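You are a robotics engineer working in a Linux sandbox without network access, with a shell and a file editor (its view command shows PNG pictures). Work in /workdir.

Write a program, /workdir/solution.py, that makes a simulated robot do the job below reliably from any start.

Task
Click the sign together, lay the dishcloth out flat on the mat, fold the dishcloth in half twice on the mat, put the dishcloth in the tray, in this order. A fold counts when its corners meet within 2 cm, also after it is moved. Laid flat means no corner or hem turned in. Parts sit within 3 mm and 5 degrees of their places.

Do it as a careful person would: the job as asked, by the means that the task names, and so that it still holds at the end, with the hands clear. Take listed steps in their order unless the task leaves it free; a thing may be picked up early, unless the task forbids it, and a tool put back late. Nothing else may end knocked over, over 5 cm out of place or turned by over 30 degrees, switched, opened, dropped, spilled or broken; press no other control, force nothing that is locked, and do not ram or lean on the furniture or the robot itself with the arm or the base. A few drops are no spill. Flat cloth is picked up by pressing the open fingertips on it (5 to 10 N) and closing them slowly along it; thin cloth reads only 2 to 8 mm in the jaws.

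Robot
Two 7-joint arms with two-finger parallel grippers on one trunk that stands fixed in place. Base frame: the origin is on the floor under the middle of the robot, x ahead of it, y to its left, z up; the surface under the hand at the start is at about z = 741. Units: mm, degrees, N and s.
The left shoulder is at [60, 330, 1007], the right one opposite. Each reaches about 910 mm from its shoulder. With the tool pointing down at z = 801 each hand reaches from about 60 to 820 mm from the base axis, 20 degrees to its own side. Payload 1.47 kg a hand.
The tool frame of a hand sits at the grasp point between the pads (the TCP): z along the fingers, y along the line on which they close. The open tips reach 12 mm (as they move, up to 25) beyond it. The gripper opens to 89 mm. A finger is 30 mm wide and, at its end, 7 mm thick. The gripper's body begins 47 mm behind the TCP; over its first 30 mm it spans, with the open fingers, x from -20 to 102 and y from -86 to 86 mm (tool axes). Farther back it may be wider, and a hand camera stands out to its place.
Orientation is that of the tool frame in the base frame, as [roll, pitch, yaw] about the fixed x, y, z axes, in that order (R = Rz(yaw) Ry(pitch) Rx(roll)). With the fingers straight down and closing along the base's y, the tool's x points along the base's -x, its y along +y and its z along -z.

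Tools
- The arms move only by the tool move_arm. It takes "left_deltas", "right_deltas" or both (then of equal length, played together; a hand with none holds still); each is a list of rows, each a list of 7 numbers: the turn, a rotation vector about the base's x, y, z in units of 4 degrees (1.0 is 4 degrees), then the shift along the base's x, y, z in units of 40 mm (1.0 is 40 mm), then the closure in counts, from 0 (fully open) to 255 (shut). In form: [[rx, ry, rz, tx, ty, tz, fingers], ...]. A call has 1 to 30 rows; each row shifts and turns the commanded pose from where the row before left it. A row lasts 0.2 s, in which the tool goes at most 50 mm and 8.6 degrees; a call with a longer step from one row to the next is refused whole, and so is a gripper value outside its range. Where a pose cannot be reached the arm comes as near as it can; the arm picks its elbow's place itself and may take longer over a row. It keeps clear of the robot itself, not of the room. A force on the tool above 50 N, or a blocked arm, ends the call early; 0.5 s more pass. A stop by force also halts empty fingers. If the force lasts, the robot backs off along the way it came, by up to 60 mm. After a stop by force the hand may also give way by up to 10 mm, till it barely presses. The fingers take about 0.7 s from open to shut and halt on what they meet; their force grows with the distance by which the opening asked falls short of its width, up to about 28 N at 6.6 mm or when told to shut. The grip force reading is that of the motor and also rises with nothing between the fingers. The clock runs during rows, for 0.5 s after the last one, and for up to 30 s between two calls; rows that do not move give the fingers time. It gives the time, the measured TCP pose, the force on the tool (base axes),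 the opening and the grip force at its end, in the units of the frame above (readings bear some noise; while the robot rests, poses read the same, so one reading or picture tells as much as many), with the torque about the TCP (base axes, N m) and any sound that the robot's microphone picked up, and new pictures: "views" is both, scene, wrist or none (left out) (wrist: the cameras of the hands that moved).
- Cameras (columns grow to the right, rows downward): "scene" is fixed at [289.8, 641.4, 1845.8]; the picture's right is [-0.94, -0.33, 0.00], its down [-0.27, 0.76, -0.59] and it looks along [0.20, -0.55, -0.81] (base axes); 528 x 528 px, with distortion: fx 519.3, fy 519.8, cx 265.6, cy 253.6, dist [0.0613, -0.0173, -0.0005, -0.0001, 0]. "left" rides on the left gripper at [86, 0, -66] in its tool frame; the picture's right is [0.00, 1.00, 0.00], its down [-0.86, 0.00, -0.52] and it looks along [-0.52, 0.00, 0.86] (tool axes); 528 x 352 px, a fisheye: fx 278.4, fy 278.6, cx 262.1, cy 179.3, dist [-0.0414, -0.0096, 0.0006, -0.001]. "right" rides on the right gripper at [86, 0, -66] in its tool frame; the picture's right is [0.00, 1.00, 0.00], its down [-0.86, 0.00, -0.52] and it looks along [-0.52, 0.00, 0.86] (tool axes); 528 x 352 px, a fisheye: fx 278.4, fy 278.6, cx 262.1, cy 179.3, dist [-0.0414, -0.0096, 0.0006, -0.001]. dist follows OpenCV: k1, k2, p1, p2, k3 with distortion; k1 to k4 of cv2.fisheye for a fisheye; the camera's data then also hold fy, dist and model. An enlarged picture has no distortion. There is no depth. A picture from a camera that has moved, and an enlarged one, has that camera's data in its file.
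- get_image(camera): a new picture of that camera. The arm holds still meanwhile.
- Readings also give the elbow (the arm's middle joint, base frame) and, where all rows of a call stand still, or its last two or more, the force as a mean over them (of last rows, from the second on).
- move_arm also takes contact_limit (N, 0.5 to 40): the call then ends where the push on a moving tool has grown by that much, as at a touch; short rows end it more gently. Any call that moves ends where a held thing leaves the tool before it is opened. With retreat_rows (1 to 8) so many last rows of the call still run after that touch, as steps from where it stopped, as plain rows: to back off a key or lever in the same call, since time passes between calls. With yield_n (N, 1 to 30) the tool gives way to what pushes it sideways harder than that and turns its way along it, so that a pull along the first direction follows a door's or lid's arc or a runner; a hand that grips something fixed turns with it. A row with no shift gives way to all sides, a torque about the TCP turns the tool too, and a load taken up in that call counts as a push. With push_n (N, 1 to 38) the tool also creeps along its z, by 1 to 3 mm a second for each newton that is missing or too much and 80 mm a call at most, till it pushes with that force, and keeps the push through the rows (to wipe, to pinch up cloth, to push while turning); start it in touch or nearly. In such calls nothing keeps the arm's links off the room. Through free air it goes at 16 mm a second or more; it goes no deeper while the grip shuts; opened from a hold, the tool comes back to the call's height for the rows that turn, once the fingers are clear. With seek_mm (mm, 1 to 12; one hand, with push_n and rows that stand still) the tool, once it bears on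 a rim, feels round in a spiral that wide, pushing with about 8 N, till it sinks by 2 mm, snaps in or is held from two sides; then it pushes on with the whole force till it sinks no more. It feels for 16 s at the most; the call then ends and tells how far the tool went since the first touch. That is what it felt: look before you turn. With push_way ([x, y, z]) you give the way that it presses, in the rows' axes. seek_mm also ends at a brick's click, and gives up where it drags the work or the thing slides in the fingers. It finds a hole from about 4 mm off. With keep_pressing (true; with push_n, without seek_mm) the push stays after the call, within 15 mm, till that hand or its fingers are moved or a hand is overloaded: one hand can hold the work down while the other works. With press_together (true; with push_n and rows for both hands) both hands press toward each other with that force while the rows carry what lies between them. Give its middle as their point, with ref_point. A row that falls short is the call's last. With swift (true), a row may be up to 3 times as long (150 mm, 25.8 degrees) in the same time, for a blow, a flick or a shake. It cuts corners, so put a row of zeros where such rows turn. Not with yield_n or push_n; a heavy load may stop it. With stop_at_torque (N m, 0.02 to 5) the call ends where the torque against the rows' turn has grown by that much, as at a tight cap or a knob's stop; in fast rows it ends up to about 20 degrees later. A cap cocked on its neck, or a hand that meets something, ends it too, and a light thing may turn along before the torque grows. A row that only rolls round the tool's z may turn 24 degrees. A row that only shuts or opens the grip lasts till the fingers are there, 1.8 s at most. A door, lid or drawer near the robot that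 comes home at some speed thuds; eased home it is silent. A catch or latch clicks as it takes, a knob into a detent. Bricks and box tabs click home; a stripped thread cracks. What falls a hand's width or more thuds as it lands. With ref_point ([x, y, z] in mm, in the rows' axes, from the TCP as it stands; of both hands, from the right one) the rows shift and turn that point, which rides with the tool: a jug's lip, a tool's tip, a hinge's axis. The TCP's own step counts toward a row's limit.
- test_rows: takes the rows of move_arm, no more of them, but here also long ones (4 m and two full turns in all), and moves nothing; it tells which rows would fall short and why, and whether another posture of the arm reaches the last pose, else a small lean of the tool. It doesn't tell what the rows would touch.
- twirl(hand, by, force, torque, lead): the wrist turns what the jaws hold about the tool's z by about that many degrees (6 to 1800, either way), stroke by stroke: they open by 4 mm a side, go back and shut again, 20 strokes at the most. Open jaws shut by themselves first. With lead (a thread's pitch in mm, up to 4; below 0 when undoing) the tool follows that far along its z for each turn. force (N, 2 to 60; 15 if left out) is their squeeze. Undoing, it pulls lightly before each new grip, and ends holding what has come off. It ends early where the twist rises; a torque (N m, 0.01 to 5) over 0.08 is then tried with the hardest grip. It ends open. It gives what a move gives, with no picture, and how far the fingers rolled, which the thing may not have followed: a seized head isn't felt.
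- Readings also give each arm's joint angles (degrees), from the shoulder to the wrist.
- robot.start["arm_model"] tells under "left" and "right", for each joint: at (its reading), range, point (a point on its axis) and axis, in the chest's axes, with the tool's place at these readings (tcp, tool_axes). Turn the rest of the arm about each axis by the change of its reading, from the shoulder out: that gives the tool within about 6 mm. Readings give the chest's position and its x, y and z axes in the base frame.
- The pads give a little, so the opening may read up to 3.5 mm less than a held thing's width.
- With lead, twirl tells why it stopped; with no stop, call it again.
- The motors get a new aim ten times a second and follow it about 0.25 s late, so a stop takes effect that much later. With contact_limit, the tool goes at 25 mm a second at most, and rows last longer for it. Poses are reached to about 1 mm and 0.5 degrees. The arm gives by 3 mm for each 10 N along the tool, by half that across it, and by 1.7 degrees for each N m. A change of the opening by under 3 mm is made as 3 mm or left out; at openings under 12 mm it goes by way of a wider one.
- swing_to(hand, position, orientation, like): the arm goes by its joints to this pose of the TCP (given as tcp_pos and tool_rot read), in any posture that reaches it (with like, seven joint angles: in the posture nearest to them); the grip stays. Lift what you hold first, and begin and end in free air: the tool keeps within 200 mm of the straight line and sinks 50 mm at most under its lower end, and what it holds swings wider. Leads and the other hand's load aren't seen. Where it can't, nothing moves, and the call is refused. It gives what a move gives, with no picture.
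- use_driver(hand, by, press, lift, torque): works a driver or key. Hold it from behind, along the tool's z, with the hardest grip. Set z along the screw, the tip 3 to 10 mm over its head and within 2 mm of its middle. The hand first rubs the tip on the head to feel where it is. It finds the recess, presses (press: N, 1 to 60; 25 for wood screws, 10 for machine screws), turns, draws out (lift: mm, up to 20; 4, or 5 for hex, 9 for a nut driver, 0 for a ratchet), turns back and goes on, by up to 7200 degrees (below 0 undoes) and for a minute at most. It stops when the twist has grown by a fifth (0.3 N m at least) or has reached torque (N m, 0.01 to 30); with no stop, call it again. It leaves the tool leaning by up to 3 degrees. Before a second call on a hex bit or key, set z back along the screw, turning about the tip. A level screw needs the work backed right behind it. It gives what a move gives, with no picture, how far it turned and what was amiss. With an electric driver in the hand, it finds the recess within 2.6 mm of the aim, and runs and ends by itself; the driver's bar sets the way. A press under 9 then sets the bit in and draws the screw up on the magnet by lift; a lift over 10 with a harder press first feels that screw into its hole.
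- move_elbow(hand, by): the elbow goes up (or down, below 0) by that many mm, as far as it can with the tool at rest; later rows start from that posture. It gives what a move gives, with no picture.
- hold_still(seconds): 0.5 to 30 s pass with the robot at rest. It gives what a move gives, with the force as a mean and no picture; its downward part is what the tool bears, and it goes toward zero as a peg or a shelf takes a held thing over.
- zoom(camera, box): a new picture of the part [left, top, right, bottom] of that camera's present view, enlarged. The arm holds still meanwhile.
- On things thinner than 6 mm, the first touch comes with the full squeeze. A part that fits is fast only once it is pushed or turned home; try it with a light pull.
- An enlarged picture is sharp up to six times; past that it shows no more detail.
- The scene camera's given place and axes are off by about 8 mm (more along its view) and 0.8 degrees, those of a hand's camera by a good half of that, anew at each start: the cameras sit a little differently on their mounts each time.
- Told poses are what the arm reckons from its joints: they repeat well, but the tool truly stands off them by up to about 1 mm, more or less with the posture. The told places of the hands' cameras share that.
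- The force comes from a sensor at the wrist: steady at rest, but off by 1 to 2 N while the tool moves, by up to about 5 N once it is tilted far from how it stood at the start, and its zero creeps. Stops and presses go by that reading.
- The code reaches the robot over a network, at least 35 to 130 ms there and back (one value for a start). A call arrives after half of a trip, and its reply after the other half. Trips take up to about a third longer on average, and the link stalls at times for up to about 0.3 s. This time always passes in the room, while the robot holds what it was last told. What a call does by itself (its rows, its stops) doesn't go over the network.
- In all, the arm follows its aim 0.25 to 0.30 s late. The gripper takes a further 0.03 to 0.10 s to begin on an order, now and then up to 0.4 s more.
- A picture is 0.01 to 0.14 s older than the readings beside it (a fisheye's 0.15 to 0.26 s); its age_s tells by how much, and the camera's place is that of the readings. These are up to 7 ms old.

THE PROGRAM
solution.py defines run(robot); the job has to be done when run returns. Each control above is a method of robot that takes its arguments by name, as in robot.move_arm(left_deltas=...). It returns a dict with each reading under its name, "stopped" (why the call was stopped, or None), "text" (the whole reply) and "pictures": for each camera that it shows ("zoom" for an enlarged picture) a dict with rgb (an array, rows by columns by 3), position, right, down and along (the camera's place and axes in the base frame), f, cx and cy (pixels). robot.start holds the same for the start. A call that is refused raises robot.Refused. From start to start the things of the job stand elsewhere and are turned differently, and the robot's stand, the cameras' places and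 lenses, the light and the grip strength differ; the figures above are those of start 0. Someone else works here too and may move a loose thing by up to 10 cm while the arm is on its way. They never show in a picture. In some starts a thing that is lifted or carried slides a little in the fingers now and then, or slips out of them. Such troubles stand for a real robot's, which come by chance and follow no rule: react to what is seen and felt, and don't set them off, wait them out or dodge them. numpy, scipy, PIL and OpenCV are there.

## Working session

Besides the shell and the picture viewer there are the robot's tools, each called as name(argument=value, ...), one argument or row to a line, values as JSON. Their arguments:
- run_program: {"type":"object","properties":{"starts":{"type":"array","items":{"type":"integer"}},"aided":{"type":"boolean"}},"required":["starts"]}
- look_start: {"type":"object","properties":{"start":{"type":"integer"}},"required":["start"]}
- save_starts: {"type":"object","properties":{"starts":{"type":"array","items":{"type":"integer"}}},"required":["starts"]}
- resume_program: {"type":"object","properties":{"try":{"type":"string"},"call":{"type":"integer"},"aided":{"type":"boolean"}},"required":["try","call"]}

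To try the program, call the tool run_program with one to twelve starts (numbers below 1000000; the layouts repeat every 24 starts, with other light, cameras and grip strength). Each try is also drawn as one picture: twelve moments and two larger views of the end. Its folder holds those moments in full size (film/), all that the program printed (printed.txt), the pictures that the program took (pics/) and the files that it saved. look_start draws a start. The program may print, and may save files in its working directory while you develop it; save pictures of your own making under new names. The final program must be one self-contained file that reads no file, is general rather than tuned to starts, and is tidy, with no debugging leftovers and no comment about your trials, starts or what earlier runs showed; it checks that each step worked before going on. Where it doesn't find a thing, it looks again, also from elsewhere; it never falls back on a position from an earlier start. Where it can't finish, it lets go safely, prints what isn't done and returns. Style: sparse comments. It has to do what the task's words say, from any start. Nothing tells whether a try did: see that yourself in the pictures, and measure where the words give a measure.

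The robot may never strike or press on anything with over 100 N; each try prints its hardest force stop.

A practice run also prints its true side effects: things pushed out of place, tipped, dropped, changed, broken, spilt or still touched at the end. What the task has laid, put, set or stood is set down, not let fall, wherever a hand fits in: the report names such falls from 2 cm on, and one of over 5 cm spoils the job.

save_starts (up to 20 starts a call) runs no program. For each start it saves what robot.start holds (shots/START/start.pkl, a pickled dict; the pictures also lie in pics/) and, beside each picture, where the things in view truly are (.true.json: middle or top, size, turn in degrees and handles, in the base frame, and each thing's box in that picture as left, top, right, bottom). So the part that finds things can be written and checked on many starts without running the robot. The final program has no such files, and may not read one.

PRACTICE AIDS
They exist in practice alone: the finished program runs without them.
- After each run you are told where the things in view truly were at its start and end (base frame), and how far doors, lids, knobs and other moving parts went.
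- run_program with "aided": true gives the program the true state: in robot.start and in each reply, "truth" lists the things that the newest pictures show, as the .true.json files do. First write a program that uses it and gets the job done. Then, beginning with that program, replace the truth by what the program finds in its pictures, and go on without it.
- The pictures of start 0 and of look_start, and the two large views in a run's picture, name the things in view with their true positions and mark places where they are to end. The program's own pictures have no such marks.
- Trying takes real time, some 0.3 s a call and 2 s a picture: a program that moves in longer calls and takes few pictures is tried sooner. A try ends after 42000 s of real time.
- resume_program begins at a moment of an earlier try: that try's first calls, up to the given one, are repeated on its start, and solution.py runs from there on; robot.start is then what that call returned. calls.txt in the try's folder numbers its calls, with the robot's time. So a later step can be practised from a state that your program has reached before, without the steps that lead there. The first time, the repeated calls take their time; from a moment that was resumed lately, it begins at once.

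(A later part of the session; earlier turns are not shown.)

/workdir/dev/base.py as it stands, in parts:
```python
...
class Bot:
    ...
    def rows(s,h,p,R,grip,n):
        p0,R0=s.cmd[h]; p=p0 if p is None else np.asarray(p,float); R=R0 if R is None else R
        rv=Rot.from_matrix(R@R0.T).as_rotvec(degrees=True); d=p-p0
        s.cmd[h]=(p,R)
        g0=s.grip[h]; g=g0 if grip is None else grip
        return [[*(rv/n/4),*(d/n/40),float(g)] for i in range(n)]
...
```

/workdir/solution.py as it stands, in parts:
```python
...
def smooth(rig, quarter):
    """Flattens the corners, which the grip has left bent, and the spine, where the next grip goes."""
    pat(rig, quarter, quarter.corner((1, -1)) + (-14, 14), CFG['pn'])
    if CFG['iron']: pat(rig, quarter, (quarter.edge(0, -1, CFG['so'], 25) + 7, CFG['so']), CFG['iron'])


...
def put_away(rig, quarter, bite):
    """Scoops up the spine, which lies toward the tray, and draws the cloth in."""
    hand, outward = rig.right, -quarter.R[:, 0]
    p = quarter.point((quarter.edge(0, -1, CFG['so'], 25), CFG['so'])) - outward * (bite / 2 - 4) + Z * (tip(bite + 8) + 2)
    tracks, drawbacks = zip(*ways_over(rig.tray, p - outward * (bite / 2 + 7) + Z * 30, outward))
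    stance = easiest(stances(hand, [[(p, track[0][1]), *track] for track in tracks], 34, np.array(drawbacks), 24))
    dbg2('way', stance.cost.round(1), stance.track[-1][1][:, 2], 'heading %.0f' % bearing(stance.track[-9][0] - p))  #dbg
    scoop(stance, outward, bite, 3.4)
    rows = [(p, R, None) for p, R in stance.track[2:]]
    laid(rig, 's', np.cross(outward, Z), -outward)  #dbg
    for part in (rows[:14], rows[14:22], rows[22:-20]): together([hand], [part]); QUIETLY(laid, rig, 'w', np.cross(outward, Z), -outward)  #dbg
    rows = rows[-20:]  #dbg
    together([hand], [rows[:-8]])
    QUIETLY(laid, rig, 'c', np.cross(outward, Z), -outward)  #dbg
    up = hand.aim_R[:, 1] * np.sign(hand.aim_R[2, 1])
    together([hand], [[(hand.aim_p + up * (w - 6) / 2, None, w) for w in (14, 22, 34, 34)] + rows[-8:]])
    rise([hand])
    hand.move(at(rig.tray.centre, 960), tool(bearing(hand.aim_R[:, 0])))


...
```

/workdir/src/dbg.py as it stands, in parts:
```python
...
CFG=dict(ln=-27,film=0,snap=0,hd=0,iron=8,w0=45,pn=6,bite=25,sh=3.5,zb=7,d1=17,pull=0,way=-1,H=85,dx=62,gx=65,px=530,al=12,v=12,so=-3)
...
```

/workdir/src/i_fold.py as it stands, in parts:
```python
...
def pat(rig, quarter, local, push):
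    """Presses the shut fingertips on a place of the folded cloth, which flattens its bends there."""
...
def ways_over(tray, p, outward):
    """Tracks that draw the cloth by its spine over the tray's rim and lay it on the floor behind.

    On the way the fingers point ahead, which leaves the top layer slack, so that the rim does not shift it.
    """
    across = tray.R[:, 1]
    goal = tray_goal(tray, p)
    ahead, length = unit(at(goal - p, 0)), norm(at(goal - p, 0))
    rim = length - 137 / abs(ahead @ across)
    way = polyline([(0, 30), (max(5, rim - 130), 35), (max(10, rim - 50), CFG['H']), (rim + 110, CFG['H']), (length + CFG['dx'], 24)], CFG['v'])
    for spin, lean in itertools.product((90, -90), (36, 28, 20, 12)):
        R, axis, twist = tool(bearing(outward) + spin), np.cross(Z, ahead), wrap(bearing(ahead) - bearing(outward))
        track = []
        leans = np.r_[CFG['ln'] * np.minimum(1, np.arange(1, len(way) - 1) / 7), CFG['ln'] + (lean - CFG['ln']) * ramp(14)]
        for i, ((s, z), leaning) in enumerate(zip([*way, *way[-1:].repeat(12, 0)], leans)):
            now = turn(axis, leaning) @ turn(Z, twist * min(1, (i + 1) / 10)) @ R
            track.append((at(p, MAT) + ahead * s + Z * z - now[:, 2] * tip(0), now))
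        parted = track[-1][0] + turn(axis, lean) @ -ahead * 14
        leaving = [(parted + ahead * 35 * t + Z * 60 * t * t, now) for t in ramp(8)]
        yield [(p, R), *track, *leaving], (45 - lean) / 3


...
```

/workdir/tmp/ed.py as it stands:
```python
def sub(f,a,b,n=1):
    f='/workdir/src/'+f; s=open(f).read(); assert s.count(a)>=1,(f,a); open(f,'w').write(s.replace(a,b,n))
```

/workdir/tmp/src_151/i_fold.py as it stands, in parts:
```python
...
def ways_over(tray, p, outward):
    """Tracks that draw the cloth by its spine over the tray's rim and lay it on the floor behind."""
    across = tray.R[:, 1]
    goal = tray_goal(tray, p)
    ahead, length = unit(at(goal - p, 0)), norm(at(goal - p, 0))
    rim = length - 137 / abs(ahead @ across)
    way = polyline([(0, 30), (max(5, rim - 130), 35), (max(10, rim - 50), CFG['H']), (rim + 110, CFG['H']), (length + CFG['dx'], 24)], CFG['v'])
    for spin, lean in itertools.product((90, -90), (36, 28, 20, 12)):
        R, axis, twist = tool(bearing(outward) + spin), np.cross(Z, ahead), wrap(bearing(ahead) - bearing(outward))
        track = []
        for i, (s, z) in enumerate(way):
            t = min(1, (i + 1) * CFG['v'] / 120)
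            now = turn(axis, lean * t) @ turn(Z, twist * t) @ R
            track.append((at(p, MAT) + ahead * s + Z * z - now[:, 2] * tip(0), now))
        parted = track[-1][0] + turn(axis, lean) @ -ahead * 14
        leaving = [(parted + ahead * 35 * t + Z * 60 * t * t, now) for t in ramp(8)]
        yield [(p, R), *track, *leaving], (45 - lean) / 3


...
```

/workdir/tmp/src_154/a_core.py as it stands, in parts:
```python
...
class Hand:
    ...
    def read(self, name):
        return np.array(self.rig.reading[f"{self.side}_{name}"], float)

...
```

```bash
cd /workdir && cd tmp && python3 - <<'E'
from ed import sub
s=open('../src/i_fold.py').read()
s=''.join(l for l in s.splitlines(True) if "rows[14:22], rows[22:-20]" not in l and "rows = rows[-20:]" not in l); open('../src/i_fold.py','w').write(s)
sub('i_fold.py',"    if CFG['iron']: pat(","    pat(")
sub('i_fold.py','''    """Tracks that draw the cloth by its spine over the tray's rim and lay it on the floor behind."""''','''    """Tracks that draw the cloth by its spine over the tray's rim and lay it on the floor behind.

    On the way the fingers point ahead, which leaves the top layer slack, so that the rim does not shift it.
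    """''')
sub('dbg.py','ln=-30','ln=-27'); sub('dbg.py','iron=0','iron=8')
E
cd ..; cp -r src tmp/src_154; python3 tmp/c5.py 154 | cut -c1-210; cat src/e_chart.py
```

```text
72 ln-35 [2.4,2.4] [-1,-3][4,-5] r p0 sc 8/7 7/3 O [13,-13,18] drag 1 Q [[9,-2,2],[13,-6,13]] 20 > [[-1,-3,-1],[9,-3,2],[12,-6,12]] 19 T [[-2,-5,-7],[7,1,1],[6,-2,6]] 15 m0.89
75 ln-35,iron8 [2.3,4.3] [0,-4][5,-8] r p25 sc 8/6 4/4 O [8,-11,17] drag 3 Q [[3,-2,2],[11,6,10]] 19 > [[0,-4,-1],[3,-2,2],[4,1,9]] 12 T [[-2,-3,-6],[4,-1,1],[2,0,5]] 12 m0.89
76 ln-35 [2.3,3.3] [-2,-1][3,-7] r p2 sc 7/7 6/6 O [7,-6,12] drag 1 Q [[-1,-1,1],[8,10,8]] 18 > [[-2,0,-1],[-1,0,2],[8,11,8]] 17 T [[-3,-2,-3],[-12,-12,-5],[-8,-3,5]] 18 m0.95
77 ln-35 [2.4,2.4] [0,-4][5,-6] r p0 sc 8/6 7/5 O [8,-12,14] drag 2 Q [[0,-5,2],[7,4,6]] 13 > [[0,-5,-1],[0,-6,2],[8,3,6]] 13 T [[-2,-5,-7],[-8,-12,-11],[-8,-6,-7]] 18 m0.91
78 ln-15 [2.4,2.4] [0,-5][5,-7] l p0 sc 8/6 4/4 O [8,-4,15] drag 24 Q [[2,0,2],[8,0,11]] 15 > [[2,-5,-1],[3,0,2],[8,0,10]] 14 T [[-1,-2,-4],[3,-3,-1],[4,-1,2]] 8 m0.88
79 ln-35 [2.4,2.4] [-1,-2][6,-6] r p24 sc 8/7 12/6 O [7,-13,19] drag 2 Q [[0,-1,2],[9,6,13]] 20 > [[-1,-2,-1],[1,-1,2],[10,6,12]] 19 T [[-3,-4,-8],[-14,-11,-10],[-11,-7,1]] 20 m0.90
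80 ln-35,iron8 [4.4,2.4] [0,-5][5,-7] r p0 sc 8/7 4/3 O [6,-14,18] drag 1 Q [[1,-3,2],[5,1,12]] 15 > [[1,-6,-2],[1,-3,1],[1,-3,11]] 13 T [[0,-3,-6],[2,-1,1],[0,-1,8]] 14 m0.84
82 ln-35 [2.4,2.4] [-1,-4][4,-6] r p0 sc 6/6 4/4 O [3,-11,19] drag 2 Q [[3,6,0],[3,1,12]] 15 > [[1,-4,-2],[3,5,0],[4,2,10]] 14 T [[-4,-4,-7],[3,0,1],[-4,-3,2]] 11 m0.87
85 ln-35,iron8 [5.2,2.3] [-2,-5][5,-6] r p15 sc 8/6 3/3 O [8,-9,16] drag 1 Q [[4,0,2],[12,7,12]] 22 > [[-1,-4,-1],[5,1,2],[3,3,10]] 14 T [[-2,-2,-5],[5,1,1],[2,-1,4]] 10 m0.88
86 ln-15 [2.5,2.5] [1,-7][5,-8] r p0 sc 6/5 4/4 O [7,-17,17] drag 5 Q [[5,0,2],[10,2,11]] 17 > [[1,-6,-1],[5,0,2],[10,2,11]] 17 T [[-1,-3,-7],[6,-2,0],[4,-4,6]] 14 m0.89
94 ln-15 [2.3,2.3] [-1,-5][5,-7] r p0 sc 8/7 5/5 O [11,-10,13] drag 2 Q [[4,-6,2],[10,3,8]] 16 > [[0,-5,-1],[4,-5,2],[10,4,8]] 16 T [[-1,-2,-7],[0,-7,-9],[0,-4,-2]] 11 m0.91
95 ln-35,iron8 [2.5,5.9] [-1,-6][5,-6] r p4 sc 8/7 4/4 O [9,-12,15] drag 2 Q [[5,-3,2],[12,7,9]] 20 > [[0,-6,-1],[5,-3,2],[3,0,5]] 9 T [[-2,-4,-7],[4,2,1],[0,2,3]] 12 m0.87


# ---------------------------------------------------------------- finding things

# Ranges of log R/G, log B/G and log G, each less the table's own.
SHADES = {
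    "table": ((-0.09, 0.06), (-0.10, 0.20), (-1.2, 0.5)),
    "mat": ((0.04, 0.135), (-0.32, -0.19), (-0.3, 0.5)),
    "tray": ((-0.14, 0.15), (-0.45, -0.15), (0.42, 2)),
    "paper": ((0.11, 0.25), (-0.30, -0.12), (0.05, 2)),
    "black": ((0.08, 0.26), (-0.25, -0.09), (-1.5, -0.1)),
    "steel": ((0.09, 0.24), (-0.225, -0.08), (0.0, 2)),
    "grey": ((0.08, 0.26), (-0.25, -0.08), (-1.7, 0.5)),
    "red": ((0.62, 3), (-0.45, 0.05), (-1.5, 0.3)),
    "yellow": ((0.1, 0.55), (-3, -0.58), (-1, 2)),
    "brown": ((0.27, 0.62), (-0.95, -0.37), (-0.9, 0.6)),
    "cloth": ((0.145, 3), (-0.37, -0.19), (-1.3, 2)),
}
CELL = 2.0
KIT = ((Foot, 1), (Card, 1), (Clip, 1), (Frame, 1), (Post, 2))
OUTLOOKS = {"left": ((430, 400), (640, 420), (640, 140)), "right": ((640, -60), (640, -350), (440, -130))}


def shades(view):
    """The picture's colours less those of the table, which is the bluest large thing in it.

    Burnt-out white is taken for cloth next to red stripes, and for the tray or paper elsewhere.
    """
    rgb = cv2.GaussianBlur(view.rgb, (0, 0), 0.9)
    r, g, b = np.log(rgb + 4).transpose(2, 0, 1)
    colours = np.stack([r - g, b - g, g], -1)
    lit = colours[g > np.percentile(g, 90) - 1.3]
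    blueness = lit[:, 1] - lit[:, 0]
    mode = np.percentile(blueness, 96)
    for _ in range(3):
        mode = np.median(blueness[np.abs(blueness - mode) < 0.08])
    colours -= np.median(lit[np.abs(blueness - mode) < 0.08], 0)
    burnt = (rgb.max(-1) > 243) & (rgb.min(-1) > 180)
    striped = cv2.dilate(np.uint8(colours[..., 0] > 0.35), np.ones((31, 31)))[burnt]
    colours[burnt] = np.where(striped[:, None], (0.27, -0.27, 1), (0.13, -0.27, 1))
    return colours


def matches(colours, shade):
    low, high = np.transpose(SHADES[shade])
    return ((colours > low) & (colours < high)).all(-1)


def grown(mask, mm):
    """The mask grown by so many millimetres, or shrunk if below zero."""
    if mm < 0:
        return ~grown(~mask, -mm)
    return cv2.distanceTransform(np.uint8(~mask), cv2.DIST_L2, 5) <= mm / CELL


def largest(mask):
    _, labels, stats, _ = cv2.connectedComponentsWithStats(np.uint8(mask))
    return labels == 1 + stats[1:, 4].argmax() if len(stats) > 1 else mask


def footprint(pieces, half):
    mask = np.zeros((2 * half + 1, 2 * half + 1), np.uint8)
    for piece in pieces:
        cv2.fillConvexPoly(mask, cv2.convexHull(np.int32((piece[:, 1::-1] / CELL + half) * 16)), 1, shift=4)
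    return mask > 0


def share(layer, mask):
    """The mean of a layer under a mask, for each place of the mask."""
    return cv2.filter2D(layer, -1, np.float32(mask) / mask.sum(), borderType=cv2.BORDER_CONSTANT)


class Chart:
    """The table seen from above, put together from wide pictures."""

    def __init__(self, views, low=(130, -720), high=(1030, 800)):
        self.views = views
        self.grid = np.stack(np.meshgrid(*(np.arange(a, a + (b - a) // (4 * CELL) * 4 * CELL - 1, CELL) for a, b in zip(low[:2], high[:2])), indexing="ij"), -1)
        self.colours = [shades(view) for view in views]
        self.free = [~own_hand(view, 5 if view.mount.any() else 16) & (colours[..., 2] > -1.7)
                     for view, colours in zip(views, self.colours)]

    def cover(self, pieces, margin=5):
        """Leaves out whatever these pieces account for."""
        self.free = [free & ~stencil(view, pieces, margin) for view, free in zip(self.views, self.free)]

    def layer(self, shade, z):
        """For each cell at this height, how far the pictures show this shade there; steep views count most."""
        coarse = cv2.resize(self.grid, None, fx=0.25, fy=0.25)
        points = np.dstack([coarse, np.full(coarse.shape[:2], z)])
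        shown, seen = 0, 0.02
        for view, colours, free in zip(self.views, self.colours, self.free):
            pixels, weight = (cv2.resize(np.float32(values), self.grid.shape[1::-1])
                              for values in (view.project(points), unit(view.origin - points)[..., 2] ** 6))
            both = cv2.remap(np.float32(np.dstack([matches(colours, shade) & free, free])), pixels, None, cv2.INTER_LINEAR)
            shown, seen = shown + both[..., 0] * weight, seen + both[..., 1] * weight
        return shown / seen

    def best(self, score, yaws):
        """The best value, place and yaw of a map that is made for each yaw."""
        found = []
        for yaw in yaws:
            values = score(turn(Z, yaw))
            cell = np.unravel_index(values.argmax(), values.shape)
            found.append((values[cell], at(self.grid[cell], TABLE), yaw))
        return max(found, key=lambda way: way[0])

    def slab(self, evidence, size, yaws):
        piece = block((-size[0] / 2, size[0] / 2), (-size[1] / 2, size[1] / 2), (0,))

        def score(R):
            return share(evidence, footprint([piece @ R.T], int(norm(piece[0]) / CELL) + 2))

        return self.best(score, self.best(score, yaws)[2] + np.arange(-2, 2.1, 0.5))

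    def find(self, kind, allowed, disturbed):
        """Score and pose for each way in which such a part may lie, the likeliest first."""
        found = [(self.spot(kind, R, allowed), handicap) for R, handicap in kind.lies if disturbed or kind is not Card or not handicap]
        return [way[0] for way in sorted(found, key=lambda way: way[1] - way[0][0])]

    def spot(self, kind, R, allowed):
        """Score and pose of the likeliest part of this kind that lies in orientation R, at any yaw."""
        model = kind(Z * 0, R)
        pieces = placed(model.solid, -model.centre, R)
        floor, top, raised = np.vstack(pieces)[:, 2].min(), np.vstack(pieces)[:, 2].max(), kind.raised * model.upright
        cuts = [(self.layer(kind.shade, round(TABLE + raised + (top - floor) * level)),
                 [piece * kind.core for piece in pieces if piece[:, 2].min() <= floor + (top - floor) * level <= piece[:, 2].max()])
                for level in kind.levels]
        clutter = 0.5 * self.layer("cloth", 741) + self.layer("brown", 750) if kind is Post else 0

        def score(spin):
            masks = [footprint(placed(cut, 0, spin), 44) for _, cut in cuts]
            around = grown(masks[0], 20) & ~grown(masks[0], 10)
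            inside = np.mean([share(layer, mask) for (layer, _), mask in zip(cuts, masks)], 0)
            return (inside - share(0.7 * cuts[0][0] + clutter, around)) * allowed

        value, p, yaw = self.best(score, range(0, 360 if kind is Frame else 180, 10))
        return value, (p + Z * (raised - floor) - turn(Z, yaw) @ model.centre, turn(Z, yaw) @ R)


def look_over(rig, shift=0):
    """Wide pictures of the whole table, each with the camera that took it."""
    views = {}
    for hand in rig.hands:
        hand.other.park()
        hand.grip(89)
        for place in OUTLOOKS[hand.side]:
            place = at(place, TABLE) + shift * Y - abs(shift) * X
            R = tool(0 if place[0] > 560 else hand.outward(place), 31)
            hand.go(hand.eye.pose(place, R, 390), R)
            views[hand.eye.wide()] = hand.eye
    return views


def find_furniture(rig, chart):
    """Places the table's edges, the mat, the leaflet and the carton."""
    table, paper = chart.layer("table", 741), chart.layer("paper", 741)
    rig.low, rig.high = np.percentile(chart.grid[grown(grown(table > 0.5, -8), 8)], (0.05, 99.95), axis=0)
    sure, p, yaw = chart.slab(chart.layer("mat", 741) - table, (330, 460), range(-16, 17, 4))
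    rig.mat = at(p, MAT), yaw

    def foot_line(R):
        bands = ([block((0, 24), (-210, 210), (0,))], [block((-20, 0), (-210, 210), (0,))],
                 [block((0, 24), (212 * s, 240 * s), (0,)) for s in (1, -1)])
        return sum(share(layer, footprint(placed(band, 0, R), 130)) for layer, band in zip((paper, table, table / 2), bands))

    upright, p, yaw = chart.best(foot_line, range(-40, 41, 2))
    if sure < 0.5 or upright < 1.5:
        raise Failed("the mat and the leaflet are not in sight")
    R = turn(Z, yaw)
    rig.fixtures = {"leaflet": [Box(p + R @ (96 + 46 * s, 0, 133), R @ turn(Y, -19 * s), (12, 424, 284)) for s in (-1, 1)]}
    brown = largest(grown(grown(chart.layer("brown", 810) > 0.5, -25), 25))
    if brown.any():
        middle, size, yaw = cv2.minAreaRect(np.float32(chart.grid[brown]))
        rig.fixtures["carton"] = [Box(at(middle, TABLE + 58), turn(Z, yaw), (*np.maximum(np.add(size, 30), 200), 116))]


def walls(tray):
    return [Box(tray.centre + tray.R[:, axis] * sign * (tray.half[axis] - inset), tray.R @ turn((Y, -X)[axis], sign * lean),
                np.where(np.arange(3) == axis, 6, (*(2 * tray.half[:2]), 64 / cos(lean))))
            for axis, inset, lean in ((0, 33, 45), (1, 22, 32)) for sign in (1, -1)]


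def find_tray(rig, chart):
    evidence = chart.layer("tray", 803) - chart.layer("table", 803) - chart.layer("mat", 803)
    evidence -= chart.grid[..., 1] > rig.mat[0][1] - 150
    sure, p, yaw = chart.slab(evidence, (406, 274), range(-90, 90, 4))
    dbg2('tray sure %.2f' % sure, p, yaw)  #dbg
    if sure < 0.3:
        raise Failed("the tray is not in sight")
    rig.tray = Box(p + Z * 32, turn(Z, yaw), (412, 280, 64))
    rig.fixtures["tray"] = walls(rig.tray)


def mask_known(rig, chart, sought=None):
    """Covers all that is known in the pictures and returns the cells in which a part could be."""
    lettering = Box(rig.mat[0] - heading(rig.mat[1]) * 141, turn(Z, rig.mat[1]), (16, 120, 1))
    floor = Box(at(rig.tray.centre, TABLE), rig.tray.R, (290, 200, 1))
    for view, free in zip(chart.views, chart.free):
        ground = view.onto(np.indices(view.size).T, TABLE)[..., :2]
        free &= ((ground > rig.low + 10) & (ground < rig.high - 10)).all(-1)
    for box in itertools.chain([lettering, floor], *(boxes for name, boxes in rig.fixtures.items()
                                                     if name != "block" or type(sought) is not Card)):
        chart.cover([box.lattice()], 4)
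    for part in rig.parts:
        if not part.stands_on(sought):
            chart.cover(part.pieces(), 2)
    allowed = ((chart.grid > rig.low + 25) & (chart.grid < rig.high - 25)).all(-1)
    return allowed & (rig.fixtures["leaflet"][0].distance(np.dstack([chart.grid, np.full(allowed.shape, TABLE)])) > 4)


def find_parts(rig, views):
    """Adds the parts that are not accounted for, leaving out places where a closer look has shown nothing."""
    chart = Chart(views, rig.low, rig.high)
    free = mask_known(rig, chart) * np.clip(1.25 - norm(chart.grid - rig.mat[0][:2]) / 1500, 0, 1)
    for kind, count in KIT:
        allowed = free.copy()
        for part in rig.doubted:
            allowed *= (norm(chart.grid - part.centre[:2]) > 30) | (type(part) is not kind)
        for _ in range(count - len(rig.all(kind))):
            sure, pose = chart.find(kind, allowed, rig.disturbed)[0]
            if sure > 0.33:
                rig.parts.append(kind(*pose))
                chart.cover(rig.parts[-1].pieces(), 6)


def settle_on(rig, part, views, reach):
    """Fits a part that rests on the table; returns the share of its outline that the pictures confirm."""
    lean, rise = 3 if type(part) is Card and part.in_block else 0, 0.3 if views[0].mount.any() else 5
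    return measure(rig, part, views, (reach, reach, rise), (lean, 0, reach),
                   [r for r in (12, 8, 5, 3, 2, 1, 0.6) if r <= 1.5 * reach], turn(Z, bearing(part.R[:, 0])))


def recognise(rig, part, eye):
    """Searches for the part around its last place and measures it."""
    kind, before = type(part), part.pose
    chart = Chart([eye.wide()], part.centre - 170, part.centre + 170)
    nearness = np.clip(1.1 - norm(chart.grid - part.centre[:2]) / 400, 0, 1)
    found = chart.find(kind, mask_known(rig, chart, part) * nearness, rig.disturbed)
    if found[0][0] < 0.25:
        return False
    sightings = [kind(p, R @ turn(Z, 180) if kind is Foot and R[:, 0] @ part.R[:, 0] < 0 else R)
                 for sure, (p, R) in found[:None if rig.disturbed else 1] if sure > 0.25]
    view, fits = eye.zoom(sightings[0].centre, 170), []
    for guess in (guess for sighting in sightings for guess in sighting.guesses()):
        part.place(*guess)
        fits.append((settle_on(rig, part, [view], 6) - 0.17 * (kind is Post and part.upright), part.pose))
    support, pose = max(fits, key=lambda way: way[0])
    part.confirmed = support > 0.63
    part.place(*(pose if part.confirmed else before))
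    if part.confirmed:
        part.read(view)
        chart.cover(part.pieces(), 3)
        cloth = grown(grown(chart.layer("cloth", TABLE + 5) > 0.5, -6), 6)
        part.touches_cloth = (cloth & (norm(chart.grid - part.centre[:2]) < 30)).sum() > 10
        dbg2('near cloth', part.name, np.min(norm(chart.grid - part.centre[:2])[cloth], initial=200).round(), part.touches_cloth)  #dbg
        if kind is Card and part.in_block:
            rig.fixtures["block"] = [Box(at(part.p, TABLE + 10), turn(Z, bearing(part.R[:, 0])), (76, 28, 20))]
    return part.confirmed


def inspect(rig, part):
    """Looks at a part from close by, from several places if need be; tells whether it is there."""
    hands = sorted((hand for hand in rig.hands if not hand.held), key=lambda hand: norm(part.p - hand.chain.shoulder))
    tried = []
    for hand in hands:
        spots = hand.eye.vantages(part.centre, hand.outward(part.p) + np.arange(-70, 71, 35), (20, 35, 50, 65), (250,), alone=True)

        def drawback(spot):
            camera = spot[0] + spot[1] @ hand.eye.place
            ray = unit(part.centre - camera)
            hidden = np.any([box.hides(camera, part.pieces()[0], 4) for box in neighbours(rig, part)], 0).mean()
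            askance = abs(abs(ray @ part.R[:, 1]) - part.facing) * (abs(part.R[2, 1]) < 0.5)
            return (spot[3] + 8 * (1 + ray[2]) + 12 * askance + 15 * hidden
                    + sum(max(0, 40 - norm(turn_between(R, spot[1]))) for R in tried) / 4)

        for _ in range(min(len(spots), 3 - len(tried))):
            spot = min(spots, key=drawback)
            tried.append(spot[1])
            hand.other.park()
            hand.grip(89)
            hand.go(*spot[:3])
            if recognise(rig, part, hand.eye):
                return True
    return False


def take_stock(rig, views, kinds):
    """Finds parts in the wide pictures and keeps those of these kinds only if a closer look bears them out."""
    for _ in range(4):
        find_parts(rig, views)
        wrong = [part for kind in kinds for part in rig.all(kind) if not (part.host or part.confirmed or inspect(rig, part))]
        rig.doubted += wrong
        rig.parts = [part for part in rig.parts if part not in wrong]
        if not wrong:
            return


def votes(rig, kind, view):
    """What each pixel says for or against a part of this kind along its ray.

    What known things hide does not count against it, and a ground that may have its shade counts less for it.
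    """
    colours, mat = shades(view), Box(rig.mat[0], turn(Z, rig.mat[1]), (340, 470, 1))
    top = block(*np.transpose([rig.low, rig.high]), (TABLE,))
    ground = view.onto(np.indices(view.size).T, TABLE)
    doubtful = ((ground < top[0] - Z) | (ground > top[-1] + Z)).any(-1)
    doubtful |= stencil(view, [box.lattice() for name in ("leaflet", "carton") for box in rig.fixtures.get(name, [])], 2)
    match = matches(colours, kind.shade) | matches(colours, "grey") & (mat.distance(ground) > 3) & (kind is Frame)
    known = [piece for part in rig.parts for piece in part.pieces()] + [box.lattice() for box in rig.fixtures.get("block", [])]
    alike = [piece for part in rig.parts if part.shade == kind.shade for piece in part.pieces()]
    return np.where(match, 1 - 0.6 * doubtful, -2.0 * ~stencil(view, known, 1)) * ~stencil(view, alike, 2) * ~own_hand(view, 5)


class Hull:
    """For each cell of space, how far the pictures agree on a part of this kind there."""

    def __init__(self, rig, kind, views, low, high, cell):
        self.foot, self.kind, self.low, self.cell = rig.all(Foot)[0], kind, at(np.maximum(low[:2], rig.low + 20), TABLE + 1), cell
        spans = [np.arange(a, b, cell) for a, b in zip(self.low, at(np.minimum(high[:2], rig.high - 20), TABLE + 200))]
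        self.grid = np.stack(np.meshgrid(*spans, indexing="ij"), -1)
        total = sum(cv2.remap(np.float32(votes(rig, kind, view)), np.float32(view.project(self.grid)).reshape(len(self.grid), -1, 2),
                              None, cv2.INTER_LINEAR) for view in views)
        self.values, leaflet = np.clip(total / 3, -1, 1).reshape(self.grid.shape[:3]), rig.fixtures["leaflet"][0]
        live, self.gaps = self.values > -1, np.full(self.values.shape, 99.0)
        self.gaps[live] = rig.clearance(np.pad(self.grid[live], ((0, 0), (0, 1)))[:, None])
        behind = (self.grid - leaflet.centre) @ leaflet.R
        self.values[(self.gaps < -2) | (behind[..., 0] > 0) & (np.abs(behind[..., 1]) < 220)] = -1

    def at(self, points):
        """The agreement at these points, and how far they are from anything that could bear the part."""
        cells = np.rint((points - self.low) / self.cell).astype(int)
        inside = np.clip(cells, 0, np.subtract(self.values.shape, 1))
        index = tuple(np.moveaxis(inside, -1, 0))
        return np.where((cells == inside).all(-1), self.values[index], -1), self.gaps[index]

    def tumbled(self):
        """Scores and poses of the part in any orientation, found by letting random ones climb."""
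        rng, model = np.random.default_rng(0), self.kind(0 * Z, np.eye(3))
        points, seeds = model.marrow(), self.grid[self.values > 0.35]
        if not len(seeds):
            return []

        def score(centres, turns):
            values, gaps = self.at(np.einsum("nij,kj->nki", turns.as_matrix(), points) + centres[:, None])
            return values.mean(1) - np.clip(gaps.min(1) - 6, 0, 40) / 40 - norm((centres - self.foot.p)[:, :2]) / 2000

        turns = Rotation.from_quat(rng.normal(size=(20000, 4)))
        centres = rng.choice(seeds, len(turns)) - turns.apply(rng.choice(points, len(turns)))
        scores = score(centres, turns)
        for spread in np.repeat((8, 5, 3, 2, 1), 12):
            best = scores.argsort()[-int(80 * spread):]
            centres, turns, scores = centres[best], turns[best], scores[best]
            moved = centres + rng.normal(0, spread / 2, centres.shape)
            turned = Rotation.from_rotvec(rng.normal(0, spread / 50, centres.shape)) * turns
            now = score(moved, turned)
            better = now > scores
            centres[better], scores[better] = moved[better], now[better]
            turns = Rotation.from_quat(np.where(better[:, None], turned.as_quat(), turns.as_quat()))
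        return [(value, (centre - R @ model.centre, R)) for value, centre, R in zip(scores, centres, turns.as_matrix())]

    def perched(self):
        """Scores and poses of a post that stands on the foot; only its top shows."""
        places = block(range(-50, 51, 2), range(-24, 25, 2), (14,)) @ self.foot.R.T + self.foot.p
        scores = self.at(places[:, None] + barrel([(6, 60), (3, 60), (2, 68)]))[0].mean(1)
        return [(scores.max(), (places[scores.argmax()], np.eye(3)))]

    def likeliest(self, count):
        """The best few poses that differ from each other, as parts."""
        found = []
        for score, pose in sorted(self.tumbled() + (self.perched() if self.kind is Post else []), key=lambda way: -way[0]):
            part = self.kind(*pose)
            if score > 0.1 and all(norm(part.centre - other.centre) > 8 or abs(part.R[:, 2] @ other.R[:, 2]) < 0.9 for other in found):
                found.append(part)
                dbg2('  hull', part.name, round(float(score), 2), fmt(part.centre), fmt(part.R.T * 100))  #dbg
                if len(found) == count:
                    break
        return found


def circle(rig, point):
    """Wide and enlarged pictures of a place from up to four different sides."""
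    wides, zooms, rays = [], [], []
    for hand in sorted(rig.hands, key=lambda hand: -norm(point - hand.chain.shoulder)):
        spots = hand.eye.vantages(point, hand.outward(point) + np.arange(-90, 91, 30), (10, 30, 50, 65), (250,), alone=True)
        spots = [(spot, unit(point - spot[0] - spot[1] @ hand.eye.place)) for spot in spots]
        for _ in range(min(len(spots), 4 - len(rays) if rays or norm(point - hand.chain.shoulder) < norm(point - hand.other.chain.shoulder) else 2)):
            spot, ray = min(spots, key=lambda way: way[0][3] / 40 - min((norm(way[1] - ray) for ray in rays), default=0) + 0.5 * way[1][2])
            rays.append(ray)
            with contextlib.suppress(Failed):
                hand.other.park()
                hand.grip(89)
                hand.go(*spot[:3])
                wides.append(hand.eye.wide())
                zooms.append(hand.eye.zoom(point, 170))
    return wides, zooms


def examine(rig, kind, centre, expected=()):
    """Looks from several sides for a part that rests at this place in whatever way; adds and returns it if it is there."""
    (wides, zooms), foot, fits = circle(rig, centre), rig.all(Foot)[0], []
    if KEEP_HUNT: pickle.dump(dict(kind=kind.__name__, centre=centre, expected=[q.pose for q in expected], views=[[({**v.picture, 'rgb': cv2.imencode('.png', v.picture['rgb'])[1]}, v.p, v.R, v.width, v.mount) for v in vs] for vs in (wides, zooms)]), open('hunt%d.pkl' % len(LOG), 'wb')); keep(rig, 'huntstate%d.pkl' % len(LOG))  #dbg
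    if not wides:
        return None
    if expected:
        settle_on(rig, foot, zooms, 4)
    hull = Hull(rig, kind, wides, centre - 90, centre + 90, 2.5)
    for sighting in (*expected, *hull.likeliest(3)):
        for part in (kind(*guess) for guess in sighting.guesses()[:None if kind is Post else 1]):
            rig.parts.append(part)
            support = measure(rig, part, zooms, (4, 4, 4), (5, 5, 5))
            fits.append((support + 0.2 * hull.at(part.marrow() @ part.R.T + part.centre)[0].mean(), rig.parts.pop()))
    support, part = max(fits, key=lambda way: way[0], default=(0, None))
    if support < 0.58:
        return None
    part.read(max(zooms, key=lambda view: abs(view.axes[2] @ part.R[:, 1])))
    part.confirmed = True
    rig.parts.append(part)
    dbg('HUNTED', part.name, round(support, 2), fmt(part.centre), fmt(part.R.T * 100))  #dbg
    return part


def hunt(rig, kind, views):
    """Searches the table for a part that has come to rest in some odd way, leaning or lying on other things."""
    table = Hull(rig, kind, views, rig.low, rig.high, 5)
    for _ in range(3):
        rough = table.likeliest(1)
        if not rough or examine(rig, kind, rough[0].centre):
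            return
        table.values[norm(table.grid - rough[0].centre) < 45] = -1


def survey(rig):
    """Charts the table and calibrates both cameras on the sign's foot."""
    views = {}
    for shift in (0, 60, -60):
        views.update(look_over(rig, shift))
        try:
            chart = Chart(list(views))
            find_furniture(rig, chart)
            find_tray(rig, chart)
            take_stock(rig, list(views), [Foot])
            for foot, hand in itertools.product(rig.all(Foot), rig.hands):
                if not hand.eye.calibrated:
                    calibrate(hand, foot)
        except Failed as why:
            print(f"Looking again: {why}.")
        if all(hand.eye.calibrated for hand in rig.hands):
            break
        rig.parts, rig.doubted = [], []
    else:
        raise Failed("the things on the table were not found")
    chart = Chart([view.mounted(eye.mount) for view, eye in views.items()])
    find_furniture(rig, chart)
    find_tray(rig, chart)
    rig.parts = rig.all(Foot)
    take_stock(rig, chart.views, [kind for kind, _ in KIT])
```

```bash
cd /workdir && cat > tmp/c7.py <<'E'
import glob,re,collections
rows=[]
for f in sorted(glob.glob('/workdir/runs/1[2-9]*_start*/log.txt')):
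    r=int(f.split('/')[-2][:3])
    if r<127 or r in (139,): continue
    L=[l.split()[1:] for l in open(f)]
    sc=[w for w in L if w and w[0]=='scoop']; Q=[w for w in L if w and w[0]=='quarter' and 'SPREAD' in w]; S=[w for w in L if w and w[0]=='strip' and 'yaw' in w]
    if sc and Q and S: rows.append((float(sc[0][2]),float(sc[0][1]),int(Q[0][-1]),f.split('/')[-2],S[-1][-2:],Q[0][-3],Q[0][1]))
rows.sort(); print(len(rows))
for r in rows:
    if r[0]<4.9 or r[0]>7.4 or r[2]>27: print(*r)
E
python3 tmp/c7.py
```

```text
186
2.7 5.7 38 142_start98 ['[1,8]', '[-32,5]'] [[1,8,-2],[35,8,11],[1,-6,1]] m1.00
3.1 3.1 23 127_start83 ['[0,-2]', '[4,-7]'] [[0,-2,-2],[-2,21,-3],[-3,10,10]] m0.96
3.2 6.0 79 150_start90 ['[56,-9]', '[0,11]'] [[62,-11,0],[14,-74,4],[28,-46,18]] m0.92
3.2 7.6 27 142_start99 ['[-2,-4]', '[-1,-9]'] [[-1,-3,-2],[2,21,8],[-5,7,12]] m0.93
3.7 8.7 29 149_start83 ['[1,2]', '[2,-2]'] [[2,1,-1],[4,11,1],[17,-6,21]] m0.91
3.7 8.7 35 149_start73 ['[1,-4]', '[2,-4]'] [[1,-3,-2],[13,9,10],[28,-10,18]] m0.92
3.9 8.4 44 136_start79 ['[-1,-2]', '[4,-4]'] [[-1,-1,-1],[7,35,-1],[14,40,2]] m0.96
4.0 8.8 39 147_start148 ['[38,7]', '[0,7]'] [[37,14,0],[25,29,0],[28,12,3]] m0.99
4.1 8.8 23 150_start78 ['[3,-4]', '[5,-6]'] [[3,-5,-1],[-12,14,1],[-1,4,13]] m0.96
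4.4 8.5 23 136_start72 ['[1,-4]', '[7,-5]'] [[0,-4,-2],[4,3,1],[11,14,7]] m0.95
4.8 6.0 22 151_start80 ['[-1,-5]', '[5,-7]'] [[-1,-5,-1],[2,0,2],[15,-4,14]] m0.94
4.8 6.1 11 149_start77 ['[-1,-5]', '[4,-6]'] [[-1,-4,-1],[0,-3,2],[5,3,4]] m0.97
4.8 6.9 23 127_start79 ['[3,-10]', '[1,2]'] [[4,-7,-2],[0,15,5],[13,3,13]] m0.96
4.8 7.1 13 152_start77 ['[-1,-6]', '[5,-7]'] [[0,-6,-1],[3,-2,2],[9,3,4]] m0.97
4.8 8.8 21 153_start85 ['[0,-4]', '[3,-7]'] [[-1,-4,-1],[7,1,2],[13,10,5]] m0.97
5.3 7.3 34 134_start124 ['[22,-1]', '[2,-8]'] [[20,-1,0],[-14,-4,0],[-12,4,8]] m0.93
5.6 5.9 85 136_start83 ['[0,-3]', '[6,-6]'] [[1,-3,-1],[-19,24,-2],[-4,82,-2]] m0.93
5.7 7.2 37 132_start91 ['[-1,-7]', '[3,-16]'] [[1,-4,-2],[24,25,-3],[16,13,14]] m0.96
5.9 8.2 32 134_start122 ['[-1,-4]', '[6,-6]'] [[-1,-4,-1],[-7,8,0],[-13,-21,11]] m0.94
6.0 6.0 81 136_start78 ['[0,-5]', '[5,-7]'] [[1,-5,-1],[-8,10,0],[-7,76,-2]] m0.90
6.0 8.5 35 149_start74 ['[-3,-9]', '[7,-10]'] [[-2,-8,0],[21,3,5],[28,4,13]] m0.98
7.2 8.4 28 147_start155 ['[0,0]', '[6,-6]'] [[0,-1,-1],[5,1,2],[11,-14,21]] m0.92
10.4 10.8 19 135_start78 ['[-1,-5]', '[4,-7]'] [[0,-5,-1],[5,6,1],[8,-1,16]] m0.92
10.5 10.5 14 131_start77 ['[0,-5]', '[3,-6]'] [[0,-5,-1],[-1,3,2],[5,6,7]] m0.95
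10.5 10.8 22 132_start89 ['[-1,-3]', '[4,-7]'] [[-1,-4,-2],[4,8,8],[14,6,10]] m0.90
10.5 10.8 107 152_start82 ['[-2,-5]', '[4,-7]'] [[0,-5,-1],[13,-2,2],[21,-104,6]] m0.97
```

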